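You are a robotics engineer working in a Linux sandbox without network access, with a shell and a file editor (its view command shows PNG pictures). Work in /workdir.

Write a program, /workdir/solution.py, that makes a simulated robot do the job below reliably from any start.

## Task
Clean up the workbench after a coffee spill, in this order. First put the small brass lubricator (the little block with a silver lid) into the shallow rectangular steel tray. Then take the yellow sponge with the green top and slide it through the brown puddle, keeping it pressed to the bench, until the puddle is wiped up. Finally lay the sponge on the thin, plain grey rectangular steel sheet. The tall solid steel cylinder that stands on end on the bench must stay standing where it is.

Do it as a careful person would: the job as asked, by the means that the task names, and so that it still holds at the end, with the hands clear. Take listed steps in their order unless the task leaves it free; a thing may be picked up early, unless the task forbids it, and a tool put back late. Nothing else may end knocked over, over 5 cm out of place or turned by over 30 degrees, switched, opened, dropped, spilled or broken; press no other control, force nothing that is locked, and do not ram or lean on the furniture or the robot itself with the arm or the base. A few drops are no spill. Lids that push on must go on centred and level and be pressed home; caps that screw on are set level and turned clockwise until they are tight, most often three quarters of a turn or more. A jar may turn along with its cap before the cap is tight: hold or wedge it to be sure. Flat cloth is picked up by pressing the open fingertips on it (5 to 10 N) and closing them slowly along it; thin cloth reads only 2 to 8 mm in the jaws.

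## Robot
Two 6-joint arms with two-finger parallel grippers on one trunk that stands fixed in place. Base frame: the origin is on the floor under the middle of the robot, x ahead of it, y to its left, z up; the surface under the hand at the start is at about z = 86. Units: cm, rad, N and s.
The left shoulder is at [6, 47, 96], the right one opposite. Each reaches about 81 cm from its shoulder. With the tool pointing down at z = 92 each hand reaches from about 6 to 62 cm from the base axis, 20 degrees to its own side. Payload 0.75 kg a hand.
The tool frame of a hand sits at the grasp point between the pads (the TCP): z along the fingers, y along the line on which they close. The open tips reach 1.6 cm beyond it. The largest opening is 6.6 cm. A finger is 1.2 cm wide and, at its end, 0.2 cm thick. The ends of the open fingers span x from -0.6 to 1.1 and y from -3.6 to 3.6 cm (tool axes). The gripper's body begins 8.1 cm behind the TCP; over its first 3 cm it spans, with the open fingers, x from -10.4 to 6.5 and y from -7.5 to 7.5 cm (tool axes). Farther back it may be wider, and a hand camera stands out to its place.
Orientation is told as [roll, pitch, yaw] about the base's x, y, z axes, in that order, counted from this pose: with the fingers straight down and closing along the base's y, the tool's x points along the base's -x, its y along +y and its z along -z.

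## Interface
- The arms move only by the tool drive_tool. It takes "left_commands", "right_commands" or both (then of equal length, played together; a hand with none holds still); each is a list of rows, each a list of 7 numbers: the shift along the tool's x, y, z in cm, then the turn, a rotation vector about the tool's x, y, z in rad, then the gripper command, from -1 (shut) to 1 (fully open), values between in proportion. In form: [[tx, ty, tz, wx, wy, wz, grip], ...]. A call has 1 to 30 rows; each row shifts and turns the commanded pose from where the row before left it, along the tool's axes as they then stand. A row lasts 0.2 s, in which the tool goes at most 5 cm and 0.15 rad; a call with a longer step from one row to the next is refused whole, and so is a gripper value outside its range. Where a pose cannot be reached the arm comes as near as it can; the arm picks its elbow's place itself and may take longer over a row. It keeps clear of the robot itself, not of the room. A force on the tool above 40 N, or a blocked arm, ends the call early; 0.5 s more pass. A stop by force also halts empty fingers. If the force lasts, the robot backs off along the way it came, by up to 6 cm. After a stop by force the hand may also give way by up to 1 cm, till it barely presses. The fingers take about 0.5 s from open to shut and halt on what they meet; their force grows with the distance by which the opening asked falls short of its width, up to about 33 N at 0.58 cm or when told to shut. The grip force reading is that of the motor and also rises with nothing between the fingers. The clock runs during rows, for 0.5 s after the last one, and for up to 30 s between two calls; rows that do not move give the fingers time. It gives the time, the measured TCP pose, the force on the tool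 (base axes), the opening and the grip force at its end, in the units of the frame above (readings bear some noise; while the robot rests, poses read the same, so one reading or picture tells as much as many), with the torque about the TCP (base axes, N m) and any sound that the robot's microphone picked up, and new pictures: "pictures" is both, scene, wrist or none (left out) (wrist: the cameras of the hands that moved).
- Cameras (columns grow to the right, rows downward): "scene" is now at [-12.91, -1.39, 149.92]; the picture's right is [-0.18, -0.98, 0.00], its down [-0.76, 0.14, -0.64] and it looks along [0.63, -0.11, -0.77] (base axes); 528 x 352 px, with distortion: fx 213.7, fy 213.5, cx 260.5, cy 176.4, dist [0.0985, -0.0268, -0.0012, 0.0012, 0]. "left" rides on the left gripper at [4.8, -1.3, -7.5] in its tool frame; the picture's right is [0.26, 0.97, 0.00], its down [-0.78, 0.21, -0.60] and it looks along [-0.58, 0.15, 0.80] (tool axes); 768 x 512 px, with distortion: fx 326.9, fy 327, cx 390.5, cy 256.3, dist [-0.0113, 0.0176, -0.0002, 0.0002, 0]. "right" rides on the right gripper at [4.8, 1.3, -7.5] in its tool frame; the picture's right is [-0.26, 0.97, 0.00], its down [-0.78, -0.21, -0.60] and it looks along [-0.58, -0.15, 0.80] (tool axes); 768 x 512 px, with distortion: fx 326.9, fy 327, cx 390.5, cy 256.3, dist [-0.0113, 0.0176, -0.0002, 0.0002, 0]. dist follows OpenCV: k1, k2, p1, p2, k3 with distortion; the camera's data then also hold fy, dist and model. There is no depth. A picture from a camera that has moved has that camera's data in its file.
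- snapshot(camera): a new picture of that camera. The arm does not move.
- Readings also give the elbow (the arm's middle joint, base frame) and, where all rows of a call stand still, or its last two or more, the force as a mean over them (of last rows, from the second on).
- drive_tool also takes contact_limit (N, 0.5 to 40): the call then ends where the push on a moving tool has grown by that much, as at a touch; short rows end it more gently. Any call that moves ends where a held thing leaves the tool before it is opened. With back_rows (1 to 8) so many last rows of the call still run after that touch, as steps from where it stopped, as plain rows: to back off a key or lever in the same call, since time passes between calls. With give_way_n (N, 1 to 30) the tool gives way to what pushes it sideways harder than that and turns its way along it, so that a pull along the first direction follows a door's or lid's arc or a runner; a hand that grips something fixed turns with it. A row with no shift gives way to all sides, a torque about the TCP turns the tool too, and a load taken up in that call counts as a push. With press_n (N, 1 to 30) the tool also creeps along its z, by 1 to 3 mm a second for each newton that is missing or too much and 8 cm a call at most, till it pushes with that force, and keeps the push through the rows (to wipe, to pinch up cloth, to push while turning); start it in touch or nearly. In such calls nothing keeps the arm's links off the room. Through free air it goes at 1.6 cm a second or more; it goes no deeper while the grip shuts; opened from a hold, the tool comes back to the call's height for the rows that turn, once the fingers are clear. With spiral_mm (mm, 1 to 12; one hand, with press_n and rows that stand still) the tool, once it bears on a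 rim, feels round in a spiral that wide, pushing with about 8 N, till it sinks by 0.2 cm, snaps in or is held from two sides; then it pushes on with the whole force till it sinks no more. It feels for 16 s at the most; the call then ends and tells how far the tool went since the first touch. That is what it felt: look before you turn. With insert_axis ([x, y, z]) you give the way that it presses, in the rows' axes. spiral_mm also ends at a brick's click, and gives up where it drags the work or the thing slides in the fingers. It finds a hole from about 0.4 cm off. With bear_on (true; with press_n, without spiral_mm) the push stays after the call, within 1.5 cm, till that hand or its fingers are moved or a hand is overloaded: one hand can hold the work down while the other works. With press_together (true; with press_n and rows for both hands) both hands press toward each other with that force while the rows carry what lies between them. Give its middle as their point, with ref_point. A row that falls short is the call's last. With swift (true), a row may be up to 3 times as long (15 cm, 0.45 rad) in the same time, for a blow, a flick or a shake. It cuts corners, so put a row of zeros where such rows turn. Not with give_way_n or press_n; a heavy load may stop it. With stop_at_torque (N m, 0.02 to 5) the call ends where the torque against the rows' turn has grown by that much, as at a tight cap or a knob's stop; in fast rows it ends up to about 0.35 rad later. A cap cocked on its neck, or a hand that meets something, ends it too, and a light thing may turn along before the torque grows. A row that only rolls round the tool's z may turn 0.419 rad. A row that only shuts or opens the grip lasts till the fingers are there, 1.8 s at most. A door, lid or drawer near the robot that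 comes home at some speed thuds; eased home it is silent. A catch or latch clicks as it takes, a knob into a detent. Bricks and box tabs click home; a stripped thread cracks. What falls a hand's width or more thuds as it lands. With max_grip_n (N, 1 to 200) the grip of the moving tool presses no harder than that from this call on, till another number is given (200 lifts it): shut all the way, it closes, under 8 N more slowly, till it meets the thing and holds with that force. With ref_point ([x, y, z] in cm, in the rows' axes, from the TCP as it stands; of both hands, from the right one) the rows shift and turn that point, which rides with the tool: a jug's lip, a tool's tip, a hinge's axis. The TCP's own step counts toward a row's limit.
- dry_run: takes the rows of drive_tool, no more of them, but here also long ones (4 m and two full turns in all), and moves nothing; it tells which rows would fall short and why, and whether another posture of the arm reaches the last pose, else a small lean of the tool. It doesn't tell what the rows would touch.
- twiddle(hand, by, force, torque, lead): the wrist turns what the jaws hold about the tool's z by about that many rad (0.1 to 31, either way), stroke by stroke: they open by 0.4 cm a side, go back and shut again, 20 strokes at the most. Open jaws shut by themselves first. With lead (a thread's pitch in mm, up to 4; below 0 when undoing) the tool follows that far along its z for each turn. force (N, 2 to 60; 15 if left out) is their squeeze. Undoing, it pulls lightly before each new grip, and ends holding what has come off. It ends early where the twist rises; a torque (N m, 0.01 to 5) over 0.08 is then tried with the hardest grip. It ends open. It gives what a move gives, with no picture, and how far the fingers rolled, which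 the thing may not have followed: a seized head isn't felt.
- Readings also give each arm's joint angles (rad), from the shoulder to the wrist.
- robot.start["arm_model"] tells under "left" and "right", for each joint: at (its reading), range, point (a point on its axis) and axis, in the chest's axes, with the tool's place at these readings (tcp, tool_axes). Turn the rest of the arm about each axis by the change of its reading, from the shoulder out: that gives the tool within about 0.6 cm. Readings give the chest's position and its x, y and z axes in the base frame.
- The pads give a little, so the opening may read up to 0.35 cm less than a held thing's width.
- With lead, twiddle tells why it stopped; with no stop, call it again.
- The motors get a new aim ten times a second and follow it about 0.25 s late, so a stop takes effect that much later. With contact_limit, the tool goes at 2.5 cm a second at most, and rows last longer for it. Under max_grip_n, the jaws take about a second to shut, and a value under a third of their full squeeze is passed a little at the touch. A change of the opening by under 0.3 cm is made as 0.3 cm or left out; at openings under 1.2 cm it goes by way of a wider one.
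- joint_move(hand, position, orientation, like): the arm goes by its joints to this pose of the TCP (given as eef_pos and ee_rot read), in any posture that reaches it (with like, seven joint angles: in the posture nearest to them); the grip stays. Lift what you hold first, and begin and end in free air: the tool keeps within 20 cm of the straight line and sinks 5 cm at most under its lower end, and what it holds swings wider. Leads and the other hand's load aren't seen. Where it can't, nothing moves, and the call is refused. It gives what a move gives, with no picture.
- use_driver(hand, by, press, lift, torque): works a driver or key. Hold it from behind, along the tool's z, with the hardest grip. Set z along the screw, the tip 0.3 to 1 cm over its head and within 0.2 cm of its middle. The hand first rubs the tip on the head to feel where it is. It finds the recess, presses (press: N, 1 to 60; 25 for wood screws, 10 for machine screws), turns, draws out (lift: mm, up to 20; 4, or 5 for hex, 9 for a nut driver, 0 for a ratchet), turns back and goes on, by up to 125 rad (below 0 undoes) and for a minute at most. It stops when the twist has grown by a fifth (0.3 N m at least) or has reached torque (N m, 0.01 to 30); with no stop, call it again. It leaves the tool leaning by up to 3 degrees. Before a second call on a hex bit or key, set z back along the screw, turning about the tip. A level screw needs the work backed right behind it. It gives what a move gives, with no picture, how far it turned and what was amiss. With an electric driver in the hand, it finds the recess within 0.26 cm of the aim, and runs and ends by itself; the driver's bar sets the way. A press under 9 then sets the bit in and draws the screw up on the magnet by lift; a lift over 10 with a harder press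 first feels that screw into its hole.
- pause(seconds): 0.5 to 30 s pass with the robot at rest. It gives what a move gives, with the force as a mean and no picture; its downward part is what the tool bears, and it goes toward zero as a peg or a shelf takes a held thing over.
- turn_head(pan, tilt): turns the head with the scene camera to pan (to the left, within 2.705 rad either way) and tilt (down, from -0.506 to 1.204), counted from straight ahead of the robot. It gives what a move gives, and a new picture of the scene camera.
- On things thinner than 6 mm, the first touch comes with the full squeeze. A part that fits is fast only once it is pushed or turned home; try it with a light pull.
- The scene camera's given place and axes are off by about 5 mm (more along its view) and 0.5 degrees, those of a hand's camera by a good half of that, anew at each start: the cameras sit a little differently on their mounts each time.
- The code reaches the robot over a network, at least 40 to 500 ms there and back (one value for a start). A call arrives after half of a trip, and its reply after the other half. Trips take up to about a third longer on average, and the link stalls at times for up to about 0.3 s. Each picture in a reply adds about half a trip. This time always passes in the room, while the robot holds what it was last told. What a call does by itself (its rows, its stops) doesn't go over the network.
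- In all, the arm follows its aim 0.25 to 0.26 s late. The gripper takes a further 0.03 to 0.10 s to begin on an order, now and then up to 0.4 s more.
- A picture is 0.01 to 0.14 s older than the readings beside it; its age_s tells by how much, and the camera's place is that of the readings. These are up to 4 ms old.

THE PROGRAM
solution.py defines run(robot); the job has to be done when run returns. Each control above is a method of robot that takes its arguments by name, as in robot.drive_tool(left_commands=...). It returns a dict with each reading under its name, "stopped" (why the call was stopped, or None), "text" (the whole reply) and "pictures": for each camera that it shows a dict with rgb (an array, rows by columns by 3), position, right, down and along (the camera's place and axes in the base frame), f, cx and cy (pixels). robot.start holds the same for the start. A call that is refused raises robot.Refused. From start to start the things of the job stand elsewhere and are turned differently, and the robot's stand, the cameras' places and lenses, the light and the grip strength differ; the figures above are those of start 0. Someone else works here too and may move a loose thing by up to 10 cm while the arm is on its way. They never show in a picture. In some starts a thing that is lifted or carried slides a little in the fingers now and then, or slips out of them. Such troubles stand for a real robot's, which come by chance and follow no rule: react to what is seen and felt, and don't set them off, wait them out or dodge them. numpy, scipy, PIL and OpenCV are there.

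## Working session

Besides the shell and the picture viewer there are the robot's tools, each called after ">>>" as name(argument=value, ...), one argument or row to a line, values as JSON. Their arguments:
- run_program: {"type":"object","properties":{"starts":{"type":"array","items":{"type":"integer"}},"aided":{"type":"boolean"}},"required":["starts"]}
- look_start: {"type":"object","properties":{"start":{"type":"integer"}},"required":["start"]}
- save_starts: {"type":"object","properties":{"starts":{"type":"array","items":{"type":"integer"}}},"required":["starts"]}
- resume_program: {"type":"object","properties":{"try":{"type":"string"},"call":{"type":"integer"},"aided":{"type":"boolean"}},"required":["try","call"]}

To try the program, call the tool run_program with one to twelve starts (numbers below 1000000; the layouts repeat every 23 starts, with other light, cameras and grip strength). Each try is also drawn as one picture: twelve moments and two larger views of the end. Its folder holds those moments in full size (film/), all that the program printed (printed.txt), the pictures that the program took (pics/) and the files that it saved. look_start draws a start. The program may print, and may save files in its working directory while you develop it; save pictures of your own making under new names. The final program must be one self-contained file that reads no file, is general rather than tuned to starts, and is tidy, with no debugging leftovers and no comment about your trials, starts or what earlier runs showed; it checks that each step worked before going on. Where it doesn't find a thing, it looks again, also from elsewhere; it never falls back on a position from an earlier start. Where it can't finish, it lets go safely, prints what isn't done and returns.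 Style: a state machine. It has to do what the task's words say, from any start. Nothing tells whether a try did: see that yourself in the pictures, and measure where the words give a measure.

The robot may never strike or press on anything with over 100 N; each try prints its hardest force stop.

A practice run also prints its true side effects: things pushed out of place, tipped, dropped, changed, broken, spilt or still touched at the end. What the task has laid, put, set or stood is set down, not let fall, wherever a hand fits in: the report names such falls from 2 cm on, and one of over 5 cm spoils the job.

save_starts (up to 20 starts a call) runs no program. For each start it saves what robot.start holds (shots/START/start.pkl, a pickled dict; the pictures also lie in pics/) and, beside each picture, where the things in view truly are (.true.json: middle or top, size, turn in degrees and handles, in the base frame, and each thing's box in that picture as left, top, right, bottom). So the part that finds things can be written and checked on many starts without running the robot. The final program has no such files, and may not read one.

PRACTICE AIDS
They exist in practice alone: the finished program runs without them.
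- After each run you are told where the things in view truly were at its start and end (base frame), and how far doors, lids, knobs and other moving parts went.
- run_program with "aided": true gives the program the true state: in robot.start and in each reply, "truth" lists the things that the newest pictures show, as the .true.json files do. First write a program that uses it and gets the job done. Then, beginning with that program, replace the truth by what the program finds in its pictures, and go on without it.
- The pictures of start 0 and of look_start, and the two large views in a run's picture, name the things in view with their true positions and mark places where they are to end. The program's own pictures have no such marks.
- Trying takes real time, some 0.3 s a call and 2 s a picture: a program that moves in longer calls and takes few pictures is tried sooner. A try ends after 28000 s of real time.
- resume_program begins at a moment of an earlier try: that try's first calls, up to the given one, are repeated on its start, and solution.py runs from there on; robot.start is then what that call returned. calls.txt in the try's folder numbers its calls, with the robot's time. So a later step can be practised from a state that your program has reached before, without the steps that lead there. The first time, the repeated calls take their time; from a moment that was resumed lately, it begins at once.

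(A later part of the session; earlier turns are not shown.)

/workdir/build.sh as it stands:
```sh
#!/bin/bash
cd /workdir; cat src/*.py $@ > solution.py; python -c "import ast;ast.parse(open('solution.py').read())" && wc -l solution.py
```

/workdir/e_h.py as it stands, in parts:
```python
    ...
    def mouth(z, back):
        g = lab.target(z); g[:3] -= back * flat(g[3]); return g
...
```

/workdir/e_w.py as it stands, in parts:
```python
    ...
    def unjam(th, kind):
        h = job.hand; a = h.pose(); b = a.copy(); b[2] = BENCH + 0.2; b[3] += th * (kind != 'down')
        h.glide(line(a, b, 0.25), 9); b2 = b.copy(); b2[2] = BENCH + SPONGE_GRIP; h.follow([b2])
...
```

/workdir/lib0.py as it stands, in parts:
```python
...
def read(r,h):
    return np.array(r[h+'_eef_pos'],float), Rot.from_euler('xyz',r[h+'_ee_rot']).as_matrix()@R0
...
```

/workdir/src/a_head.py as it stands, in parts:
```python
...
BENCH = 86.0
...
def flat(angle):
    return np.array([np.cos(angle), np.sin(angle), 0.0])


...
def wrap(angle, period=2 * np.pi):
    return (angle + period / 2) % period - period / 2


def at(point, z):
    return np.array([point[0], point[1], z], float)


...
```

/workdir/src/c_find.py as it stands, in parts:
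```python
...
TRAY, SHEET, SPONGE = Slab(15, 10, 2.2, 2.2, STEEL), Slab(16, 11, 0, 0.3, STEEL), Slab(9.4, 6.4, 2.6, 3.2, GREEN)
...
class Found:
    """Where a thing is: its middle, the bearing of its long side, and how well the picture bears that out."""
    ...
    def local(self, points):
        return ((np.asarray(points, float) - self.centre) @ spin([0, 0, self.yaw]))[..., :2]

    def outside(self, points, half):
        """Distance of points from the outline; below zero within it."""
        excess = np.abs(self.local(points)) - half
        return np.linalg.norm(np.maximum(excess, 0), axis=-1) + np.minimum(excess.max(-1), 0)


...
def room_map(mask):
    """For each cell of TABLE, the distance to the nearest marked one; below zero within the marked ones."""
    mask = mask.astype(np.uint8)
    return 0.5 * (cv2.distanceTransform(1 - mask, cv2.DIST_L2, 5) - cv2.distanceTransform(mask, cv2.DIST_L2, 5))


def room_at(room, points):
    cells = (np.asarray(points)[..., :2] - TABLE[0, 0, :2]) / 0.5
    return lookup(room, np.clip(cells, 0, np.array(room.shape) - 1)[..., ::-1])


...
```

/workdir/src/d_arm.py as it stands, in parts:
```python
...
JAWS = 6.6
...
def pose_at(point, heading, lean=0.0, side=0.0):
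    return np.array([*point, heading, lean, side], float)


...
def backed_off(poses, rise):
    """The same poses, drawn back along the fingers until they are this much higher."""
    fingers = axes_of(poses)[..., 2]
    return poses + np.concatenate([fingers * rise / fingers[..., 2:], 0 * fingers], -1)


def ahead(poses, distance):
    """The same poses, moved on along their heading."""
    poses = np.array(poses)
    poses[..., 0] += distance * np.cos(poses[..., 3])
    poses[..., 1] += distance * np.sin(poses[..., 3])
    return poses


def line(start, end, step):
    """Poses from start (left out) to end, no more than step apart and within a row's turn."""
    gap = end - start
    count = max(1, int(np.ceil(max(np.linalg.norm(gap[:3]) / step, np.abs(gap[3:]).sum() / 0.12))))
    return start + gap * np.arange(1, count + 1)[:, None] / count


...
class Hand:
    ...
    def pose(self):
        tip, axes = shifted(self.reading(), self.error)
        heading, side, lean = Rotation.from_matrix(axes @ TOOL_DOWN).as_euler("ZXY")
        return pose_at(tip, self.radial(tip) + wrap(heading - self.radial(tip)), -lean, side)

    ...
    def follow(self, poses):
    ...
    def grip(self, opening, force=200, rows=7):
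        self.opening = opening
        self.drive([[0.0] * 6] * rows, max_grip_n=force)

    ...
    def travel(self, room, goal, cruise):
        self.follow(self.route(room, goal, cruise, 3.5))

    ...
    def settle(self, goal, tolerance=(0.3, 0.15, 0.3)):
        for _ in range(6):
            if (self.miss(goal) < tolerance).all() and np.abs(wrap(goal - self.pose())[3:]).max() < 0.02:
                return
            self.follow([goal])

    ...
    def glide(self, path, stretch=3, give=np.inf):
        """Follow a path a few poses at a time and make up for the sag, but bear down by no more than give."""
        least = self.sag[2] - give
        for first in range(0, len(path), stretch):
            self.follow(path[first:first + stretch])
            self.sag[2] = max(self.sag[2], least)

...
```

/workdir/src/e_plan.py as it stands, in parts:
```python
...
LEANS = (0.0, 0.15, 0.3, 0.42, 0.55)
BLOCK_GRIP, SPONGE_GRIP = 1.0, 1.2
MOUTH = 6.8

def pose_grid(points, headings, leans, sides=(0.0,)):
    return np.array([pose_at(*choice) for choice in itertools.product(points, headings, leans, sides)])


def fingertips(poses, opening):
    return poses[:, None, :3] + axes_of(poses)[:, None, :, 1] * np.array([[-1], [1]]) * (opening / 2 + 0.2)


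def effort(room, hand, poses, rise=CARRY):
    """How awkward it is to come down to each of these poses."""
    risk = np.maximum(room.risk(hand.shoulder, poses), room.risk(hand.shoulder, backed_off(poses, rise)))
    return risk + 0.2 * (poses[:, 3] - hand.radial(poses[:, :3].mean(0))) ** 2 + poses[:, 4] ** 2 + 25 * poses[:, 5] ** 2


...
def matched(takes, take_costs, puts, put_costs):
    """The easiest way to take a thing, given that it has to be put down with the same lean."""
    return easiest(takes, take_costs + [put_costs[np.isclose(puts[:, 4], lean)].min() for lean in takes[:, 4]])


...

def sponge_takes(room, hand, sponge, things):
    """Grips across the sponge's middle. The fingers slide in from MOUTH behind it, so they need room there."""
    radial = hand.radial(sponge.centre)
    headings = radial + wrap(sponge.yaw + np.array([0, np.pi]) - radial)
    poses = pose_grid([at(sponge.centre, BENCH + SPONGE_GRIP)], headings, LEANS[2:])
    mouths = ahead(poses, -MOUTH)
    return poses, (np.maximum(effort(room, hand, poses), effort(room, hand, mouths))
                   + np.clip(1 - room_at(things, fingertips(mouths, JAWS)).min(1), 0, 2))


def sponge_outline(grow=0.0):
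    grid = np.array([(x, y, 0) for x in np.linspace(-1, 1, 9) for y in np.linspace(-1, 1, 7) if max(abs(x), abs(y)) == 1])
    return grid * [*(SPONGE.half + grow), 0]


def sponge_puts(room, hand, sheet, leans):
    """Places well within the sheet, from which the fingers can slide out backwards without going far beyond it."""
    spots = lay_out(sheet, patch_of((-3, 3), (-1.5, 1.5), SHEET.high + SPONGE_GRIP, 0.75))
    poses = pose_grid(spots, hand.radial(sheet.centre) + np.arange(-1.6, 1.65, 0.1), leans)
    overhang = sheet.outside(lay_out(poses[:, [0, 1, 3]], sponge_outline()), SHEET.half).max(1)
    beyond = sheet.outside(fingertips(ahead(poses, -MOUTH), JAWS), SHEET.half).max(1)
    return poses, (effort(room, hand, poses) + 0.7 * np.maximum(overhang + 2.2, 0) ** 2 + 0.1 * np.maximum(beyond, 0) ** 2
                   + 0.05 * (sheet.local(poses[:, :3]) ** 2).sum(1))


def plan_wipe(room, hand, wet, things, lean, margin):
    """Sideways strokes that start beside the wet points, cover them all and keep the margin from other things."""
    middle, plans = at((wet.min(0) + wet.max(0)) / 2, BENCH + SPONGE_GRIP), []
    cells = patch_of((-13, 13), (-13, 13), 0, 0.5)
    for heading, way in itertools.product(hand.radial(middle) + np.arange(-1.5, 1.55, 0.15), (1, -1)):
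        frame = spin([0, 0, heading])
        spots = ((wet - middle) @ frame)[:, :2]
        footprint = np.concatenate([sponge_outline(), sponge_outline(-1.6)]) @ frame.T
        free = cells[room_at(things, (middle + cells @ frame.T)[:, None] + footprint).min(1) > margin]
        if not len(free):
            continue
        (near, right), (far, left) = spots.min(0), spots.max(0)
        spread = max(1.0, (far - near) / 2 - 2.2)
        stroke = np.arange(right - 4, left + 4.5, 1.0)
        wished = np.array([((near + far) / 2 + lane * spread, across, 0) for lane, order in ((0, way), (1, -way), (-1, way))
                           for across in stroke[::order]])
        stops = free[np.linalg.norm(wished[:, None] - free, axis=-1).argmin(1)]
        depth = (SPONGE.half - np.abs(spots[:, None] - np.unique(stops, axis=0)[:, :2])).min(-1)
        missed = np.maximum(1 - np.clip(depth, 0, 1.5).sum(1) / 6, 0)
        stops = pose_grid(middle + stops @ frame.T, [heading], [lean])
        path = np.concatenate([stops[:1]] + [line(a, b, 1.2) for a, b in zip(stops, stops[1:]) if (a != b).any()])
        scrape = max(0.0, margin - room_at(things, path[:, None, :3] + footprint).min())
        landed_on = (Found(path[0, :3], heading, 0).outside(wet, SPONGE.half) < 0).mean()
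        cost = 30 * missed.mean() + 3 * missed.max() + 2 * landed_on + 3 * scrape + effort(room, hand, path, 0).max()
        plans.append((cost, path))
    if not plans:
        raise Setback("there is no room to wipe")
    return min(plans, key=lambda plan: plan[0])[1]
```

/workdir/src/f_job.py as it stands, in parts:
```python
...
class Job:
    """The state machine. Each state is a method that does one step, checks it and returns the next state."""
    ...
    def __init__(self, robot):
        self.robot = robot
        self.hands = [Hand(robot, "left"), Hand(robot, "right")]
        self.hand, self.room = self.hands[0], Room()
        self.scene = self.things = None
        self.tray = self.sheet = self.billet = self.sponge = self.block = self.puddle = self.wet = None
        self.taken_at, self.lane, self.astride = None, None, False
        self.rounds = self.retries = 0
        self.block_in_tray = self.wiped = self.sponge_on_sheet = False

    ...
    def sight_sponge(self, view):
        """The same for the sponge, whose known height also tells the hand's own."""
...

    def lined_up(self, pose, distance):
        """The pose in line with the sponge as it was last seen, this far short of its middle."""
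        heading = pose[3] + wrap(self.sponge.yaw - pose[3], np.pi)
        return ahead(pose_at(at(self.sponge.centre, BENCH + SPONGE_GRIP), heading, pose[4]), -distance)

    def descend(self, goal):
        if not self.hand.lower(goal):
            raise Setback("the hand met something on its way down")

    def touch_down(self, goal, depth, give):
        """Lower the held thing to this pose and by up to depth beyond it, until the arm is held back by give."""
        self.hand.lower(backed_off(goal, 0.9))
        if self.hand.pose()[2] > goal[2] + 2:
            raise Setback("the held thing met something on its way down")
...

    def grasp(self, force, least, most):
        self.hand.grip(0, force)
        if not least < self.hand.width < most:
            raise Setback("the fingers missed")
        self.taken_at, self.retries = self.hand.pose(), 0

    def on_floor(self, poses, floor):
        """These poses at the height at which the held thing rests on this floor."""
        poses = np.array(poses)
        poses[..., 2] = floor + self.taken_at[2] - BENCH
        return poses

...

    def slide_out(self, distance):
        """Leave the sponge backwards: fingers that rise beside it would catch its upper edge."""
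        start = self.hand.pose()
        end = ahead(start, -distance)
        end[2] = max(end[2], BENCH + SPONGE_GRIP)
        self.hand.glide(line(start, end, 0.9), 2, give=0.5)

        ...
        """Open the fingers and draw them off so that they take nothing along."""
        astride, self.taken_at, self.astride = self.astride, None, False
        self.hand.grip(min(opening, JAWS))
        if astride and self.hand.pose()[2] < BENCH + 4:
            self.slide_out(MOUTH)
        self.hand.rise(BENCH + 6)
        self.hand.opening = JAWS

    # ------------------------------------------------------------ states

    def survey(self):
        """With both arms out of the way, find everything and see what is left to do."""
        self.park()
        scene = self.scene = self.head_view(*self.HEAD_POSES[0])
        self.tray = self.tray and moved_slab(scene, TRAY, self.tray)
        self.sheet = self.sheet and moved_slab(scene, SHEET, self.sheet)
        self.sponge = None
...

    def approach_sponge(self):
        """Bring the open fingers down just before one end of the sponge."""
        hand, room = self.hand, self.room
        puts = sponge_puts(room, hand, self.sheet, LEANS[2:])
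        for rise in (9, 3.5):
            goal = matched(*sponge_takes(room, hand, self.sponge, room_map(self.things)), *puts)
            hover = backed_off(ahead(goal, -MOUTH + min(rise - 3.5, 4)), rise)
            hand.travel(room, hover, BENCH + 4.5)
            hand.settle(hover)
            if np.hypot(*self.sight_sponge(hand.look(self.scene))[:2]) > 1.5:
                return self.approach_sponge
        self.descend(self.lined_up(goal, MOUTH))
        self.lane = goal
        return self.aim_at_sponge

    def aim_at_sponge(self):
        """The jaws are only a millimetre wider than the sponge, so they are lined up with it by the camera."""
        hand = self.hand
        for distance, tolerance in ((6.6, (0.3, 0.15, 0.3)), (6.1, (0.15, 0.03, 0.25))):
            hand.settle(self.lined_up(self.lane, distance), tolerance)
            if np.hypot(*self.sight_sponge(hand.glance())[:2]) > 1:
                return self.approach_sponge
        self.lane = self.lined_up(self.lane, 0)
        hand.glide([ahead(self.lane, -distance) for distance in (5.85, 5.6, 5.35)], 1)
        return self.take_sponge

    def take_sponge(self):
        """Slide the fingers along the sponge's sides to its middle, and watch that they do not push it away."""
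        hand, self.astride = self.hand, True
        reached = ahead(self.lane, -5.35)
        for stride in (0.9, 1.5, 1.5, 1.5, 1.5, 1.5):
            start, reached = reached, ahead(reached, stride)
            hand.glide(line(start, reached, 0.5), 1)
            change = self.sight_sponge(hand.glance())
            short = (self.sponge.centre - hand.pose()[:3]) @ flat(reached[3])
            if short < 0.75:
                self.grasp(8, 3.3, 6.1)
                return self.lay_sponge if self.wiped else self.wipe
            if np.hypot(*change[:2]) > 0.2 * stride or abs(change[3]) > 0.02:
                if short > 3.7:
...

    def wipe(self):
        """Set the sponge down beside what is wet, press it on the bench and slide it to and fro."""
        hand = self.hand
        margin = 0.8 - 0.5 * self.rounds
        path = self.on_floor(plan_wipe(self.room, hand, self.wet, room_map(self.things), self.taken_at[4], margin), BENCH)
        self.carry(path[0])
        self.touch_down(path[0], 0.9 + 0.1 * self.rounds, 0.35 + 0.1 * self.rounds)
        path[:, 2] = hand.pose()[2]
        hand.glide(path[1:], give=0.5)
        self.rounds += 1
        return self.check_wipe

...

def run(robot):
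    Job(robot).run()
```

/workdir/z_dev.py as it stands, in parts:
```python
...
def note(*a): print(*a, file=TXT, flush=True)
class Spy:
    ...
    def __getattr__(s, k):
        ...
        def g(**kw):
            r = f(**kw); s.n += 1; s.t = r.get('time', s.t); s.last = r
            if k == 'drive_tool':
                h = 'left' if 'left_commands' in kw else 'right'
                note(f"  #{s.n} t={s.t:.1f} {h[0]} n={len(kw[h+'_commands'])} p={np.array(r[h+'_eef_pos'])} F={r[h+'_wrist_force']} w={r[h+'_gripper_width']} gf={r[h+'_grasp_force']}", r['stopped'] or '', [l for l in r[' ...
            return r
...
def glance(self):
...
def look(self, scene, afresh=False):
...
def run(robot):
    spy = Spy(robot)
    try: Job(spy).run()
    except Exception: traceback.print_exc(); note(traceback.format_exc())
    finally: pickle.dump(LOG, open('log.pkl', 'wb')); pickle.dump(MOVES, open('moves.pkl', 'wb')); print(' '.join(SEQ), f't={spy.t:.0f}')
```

View /workdir/v/m1.png

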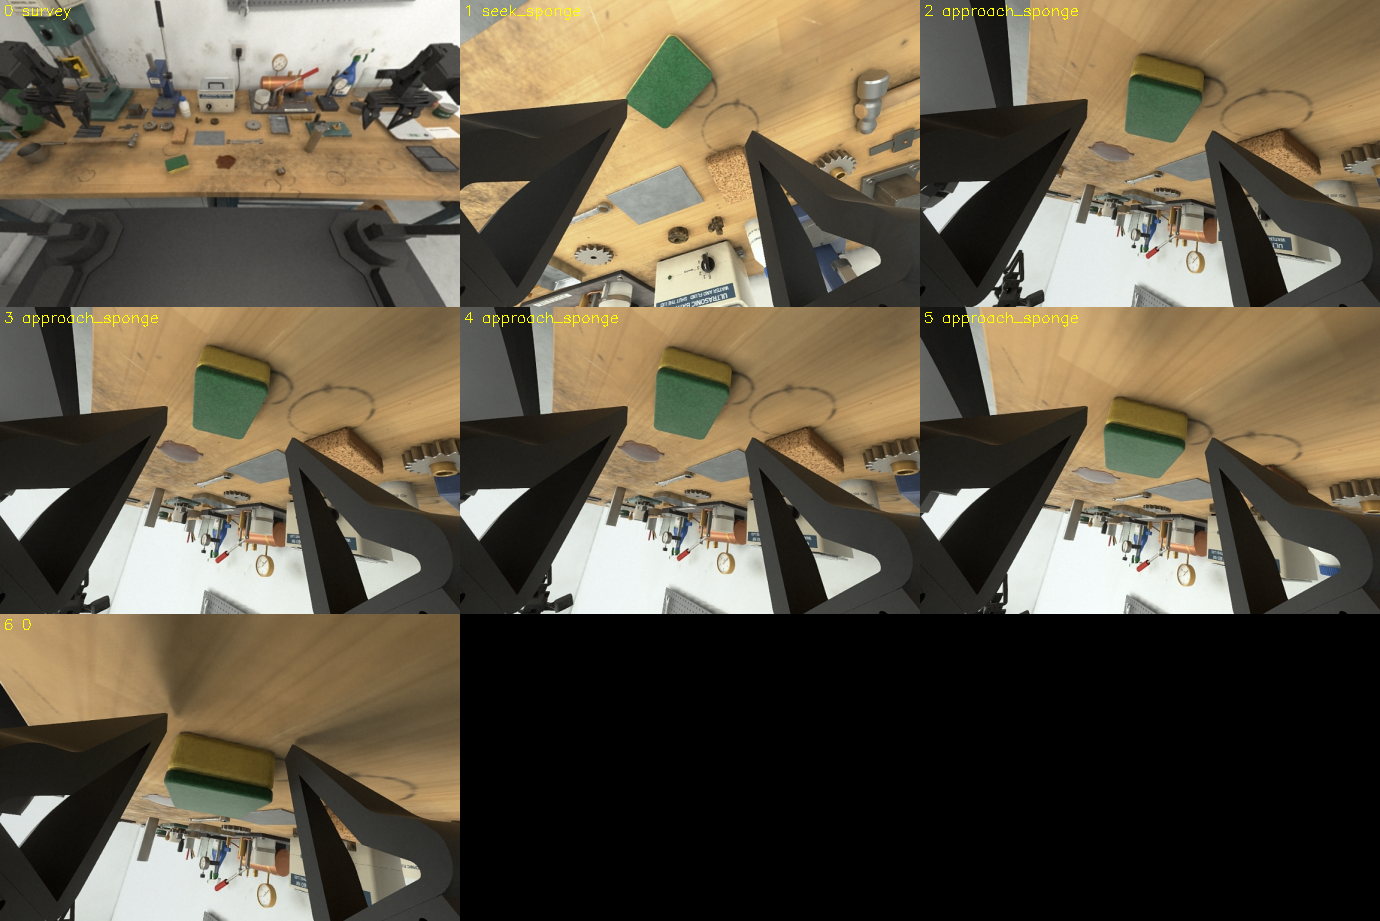

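```bash
cd /workdir; python - <<'E'
def sub(f,a,b):
    s=open(f).read(); assert s.count(a)==1,(f,a,s.count(a)); open(f,'w').write(s.replace(a,b))
def between(f,a,b,new):
    s=open(f).read(); i=s.index(a); j=s.index(b,i); open(f,'w').write(s[:i]+new+s[j:])
f='src/e_plan.py'
sub(f,'MOUTH = 6.8','MOUTH, MOUTH_LEAN = 6.8, 0.3')
between(f,'def sponge_takes','def sponge_outline','''def mouth(poses, distance=MOUTH):
    """Where the fingers stand before they slide in beside the sponge; with more lean the camera would be too low."""
    poses = ahead(poses, -distance)
    poses[..., 4] = MOUTH_LEAN
    return poses


def sponge_takes(room, hand, sponge, things):
    """Grips across the sponge's middle, with room to come at it from one end."""
    radial = hand.radial(sponge.centre)
    headings = radial + wrap(sponge.yaw + np.array([0, np.pi]) - radial)
    poses = pose_grid([at(sponge.centre, BENCH + SPONGE_GRIP)], headings, LEANS[2:])
    cramped = np.clip(1 - room_at(things, fingertips(mouth(poses), JAWS)).min(1), 0, 2)
    return poses, np.max([effort(room, hand, way) for way in (poses, mouth(poses, 0), mouth(poses))], 0) + cramped


''')
between(f,'    beyond = sheet.outside','def plan_wipe','''    beyond = sheet.outside(fingertips(mouth(poses), JAWS), SHEET.half).max(1)
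    return poses, (np.maximum(effort(room, hand, poses), effort(room, hand, mouth(poses)))
                   + 0.7 * np.maximum(overhang + 2.2, 0) ** 2 + 0.1 * np.maximum(beyond, 0) ** 2
                   + 0.05 * (sheet.local(poses[:, :3]) ** 2).sum(1))


''')
f='src/f_job.py'
sub(f,'''        self.taken_at, self.lane, self.astride = None, None, False
''','''        self.taken_at = self.lane = None
        self.astride, self.off_centre, self.bias = False, 0.0, 0.0
''')
between(f,'    def lined_up','    def descend','''    def gauge_sponge(self, pose):
        """Look at the sponge; tells how far its middle lies ahead of a pose and how much it is turned against it."""
        self.sight_sponge(self.hand.glance())
        return (self.sponge.centre - pose[:3]) @ flat(pose[3]), wrap(self.sponge.yaw - pose[3], np.pi)

    def line_up(self):
        """Renew the planned grip on the sponge from where that was last seen."""
        heading = self.lane[3] + wrap(self.sponge.yaw - self.lane[3], np.pi)
        middle = at(self.sponge.centre, BENCH + SPONGE_GRIP) + self.bias * flat(heading + np.pi / 2)
        self.lane = pose_at(middle, heading, self.lane[4])
        return self.lane

''')
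sub(f,'''    def grasp(self, force, least, most):
''','''    def grasp(self, force, least, most, off_centre=0.0):
''')
sub(f,'''        self.taken_at, self.retries = self.hand.pose(), 0
''','''        self.taken_at, self.off_centre, self.retries = self.hand.pose(), off_centre, 0
''')
sub(f,'''        """These poses at the height at which the held thing rests on this floor."""
        poses = np.array(poses)
''','''        """The hand's poses with which the held thing's middle is at these poses and it rests on this floor."""
        poses = ahead(poses, -self.off_centre)
''')
between(f,'    def slide_out','    # ------------------------------------------------------------ states','''    def unjam(self, twist):
        """A sponge that lies askew wedges between the open fingers. While they slide down it, they can turn into line."""
        start = self.hand.pose()
        self.hand.glide(line(start, start + [0, 0, -0.95, twist, 0, 0], 0.25), 9)
        self.hand.follow([start + [0, 0, 0, twist, 0, 0]])

    def leave_sponge(self, distance):
        """Slide the open fingers out backwards until they are seen to be clear: rising, they would catch its edge."""
        hand = self.hand
        for _ in range(5):
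            start = hand.pose()
            end = ahead(start, -distance)
            end[2] = max(end[2], BENCH + SPONGE_GRIP)
            hand.glide(line(start, end, 0.9), 2, give=0.5)
            hand.follow(line(end, mouth(end, 0), 1))
            short, twist = self.gauge_sponge(hand.pose())
            if short > 5.7:
                break
            if abs(twist) > 0.03:
                self.unjam(twist)
            distance = min(MOUTH - short, 3.5)
        self.astride = False

    def release(self, opening):
        """Open the fingers and draw them off so that they take nothing along."""
        hand, astride = self.hand, self.astride
        self.taken_at, self.astride = None, False
        hand.grip(min(opening, JAWS))
        if astride and hand.pose()[2] < BENCH + 4:
            self.sponge = Found(at(ahead(hand.pose(), self.off_centre), SPONGE.high), hand.pose()[3], 0)
            self.leave_sponge(MOUTH - self.off_centre)
        hand.rise(BENCH + 6)
        hand.opening = JAWS

''')
between(f,'    def approach_sponge','    def wipe','''    def approach_sponge(self):
        """Bring the open fingers down just before one end of the sponge."""
        hand, room = self.hand, self.room
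        puts = sponge_puts(room, hand, self.sheet, LEANS[2:])
        for distance, rise in ((2.5, 9), (MOUTH, 3.5)):
            self.lane = matched(*sponge_takes(room, hand, self.sponge, room_map(self.things)), *puts)
            hover = backed_off(mouth(self.lane, distance), rise)
            hand.travel(room, hover, BENCH + 4.5)
            hand.settle(hover)
            if np.hypot(*self.sight_sponge(hand.look(self.scene))[:2]) > 1.5:
                return self.approach_sponge
        self.descend(mouth(self.line_up()))
        return self.aim_at_sponge

    def aim_at_sponge(self):
        """The jaws are only a millimetre wider than the sponge, so they are lined up with it by the camera."""
        for distance, tolerance in ((6.6, (0.3, 0.15, 0.3)), (5.9, (0.15, 0.03, 0.25))):
            self.hand.settle(mouth(self.line_up(), distance), tolerance)
            if np.hypot(*self.sight_sponge(self.hand.glance())[:2]) > 1:
                return self.approach_sponge
        return self.take_sponge

    def take_sponge(self):
        """Slide the fingers along the sponge's sides to its middle. If they push or turn it, back out and aim anew."""
        hand, lane, last = self.hand, self.line_up(), 5.9
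        self.astride, self.off_centre = True, 0.0
        for distance, most_push, most_twist in ((4.5, 0.15, 0.022), (2.7, 1.0, 0.07), (0.0, 1.5, 0.06)):
            hand.glide(line(mouth(lane, last), mouth(lane, distance), 1.5), 2)
            push, twist = self.gauge_sponge(lane)
            if push > most_push or abs(twist) > most_twist:
                self.bias = np.clip(self.bias - 0.025 * np.sign(twist) * (last == 5.9), -0.1, 0.1)
                self.leave_sponge(np.clip(MOUTH - distance - push, 1.5, 3.5))
                return self.aim_at_sponge
            last = distance
        hand.follow(line(mouth(lane, 0), lane, 1))
        self.grasp(8, 3.3, 6.1, push)
        return self.lay_sponge if self.wiped else self.wipe

''')
sub(f,'self.touch_down(path[0], 0.9 + 0.1 * self.rounds, 0.35 + 0.1 * self.rounds)','self.touch_down(path[0], 0.7 + 0.1 * self.rounds, 0.4 + 0.1 * self.rounds)')
f='z_dev.py'
sub(f,'''gf={r[h+'_grasp_force']}", ''','''gf={r[h+'_grasp_force']}", *[(t['centre'], t['top_z']) for t in r.get('truth') or [] if t['name'] == ('sponge' if h == 'left' else 'brass lubricator')], ''')
sub(f,'''def run(robot):''','''_gauge = Job.gauge_sponge
def gauge(self, pose):
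    r = _gauge(self, pose); note('   gauge %.2f %.1f' % (r[0], np.degrees(r[1])), 'bias', self.bias); return r
Job.gauge_sponge = gauge
def run(robot):''')
sub(f,"print(' '.join(SEQ), f't={spy.t:.0f}')","print(' '.join(n[:3] + n[n.find('_'):][:2] * ('_' in n) for n in SEQ))")
E
./build.sh z_dev.py; cat > st.py <<'E'
# per-run summary of dev logs: python st.py 026
import sys,glob,re
for d in sorted(glob.glob(f'runs/{sys.argv[1]}_*'),key=lambda d:int(d.split('start')[1])):
    T=open(d+'/dev.txt').read().split('\n'); out=[]; st=''
    for l in T:
        if l.startswith('=='): st=l.split()[1]; out.append('|'+st if st in('take_sponge','lay_sponge','let_go','wipe','tip_sponge','put_back') else '')
        elif 'gauge' in l: out.append('%s/%s'%tuple(l.split()[1:3]))
        elif 'remains' in l: out.append('rem:'+l.split()[1])
        elif 'stopped' in l: out.append('STOP('+l.split('): ')[-1][:22]+')')
        elif 'find_block None' in l: out.append('noblock@'+st)
    print(d[9:],' '.join(o for o in out if o))
E
```

```text
1390 solution.py
```

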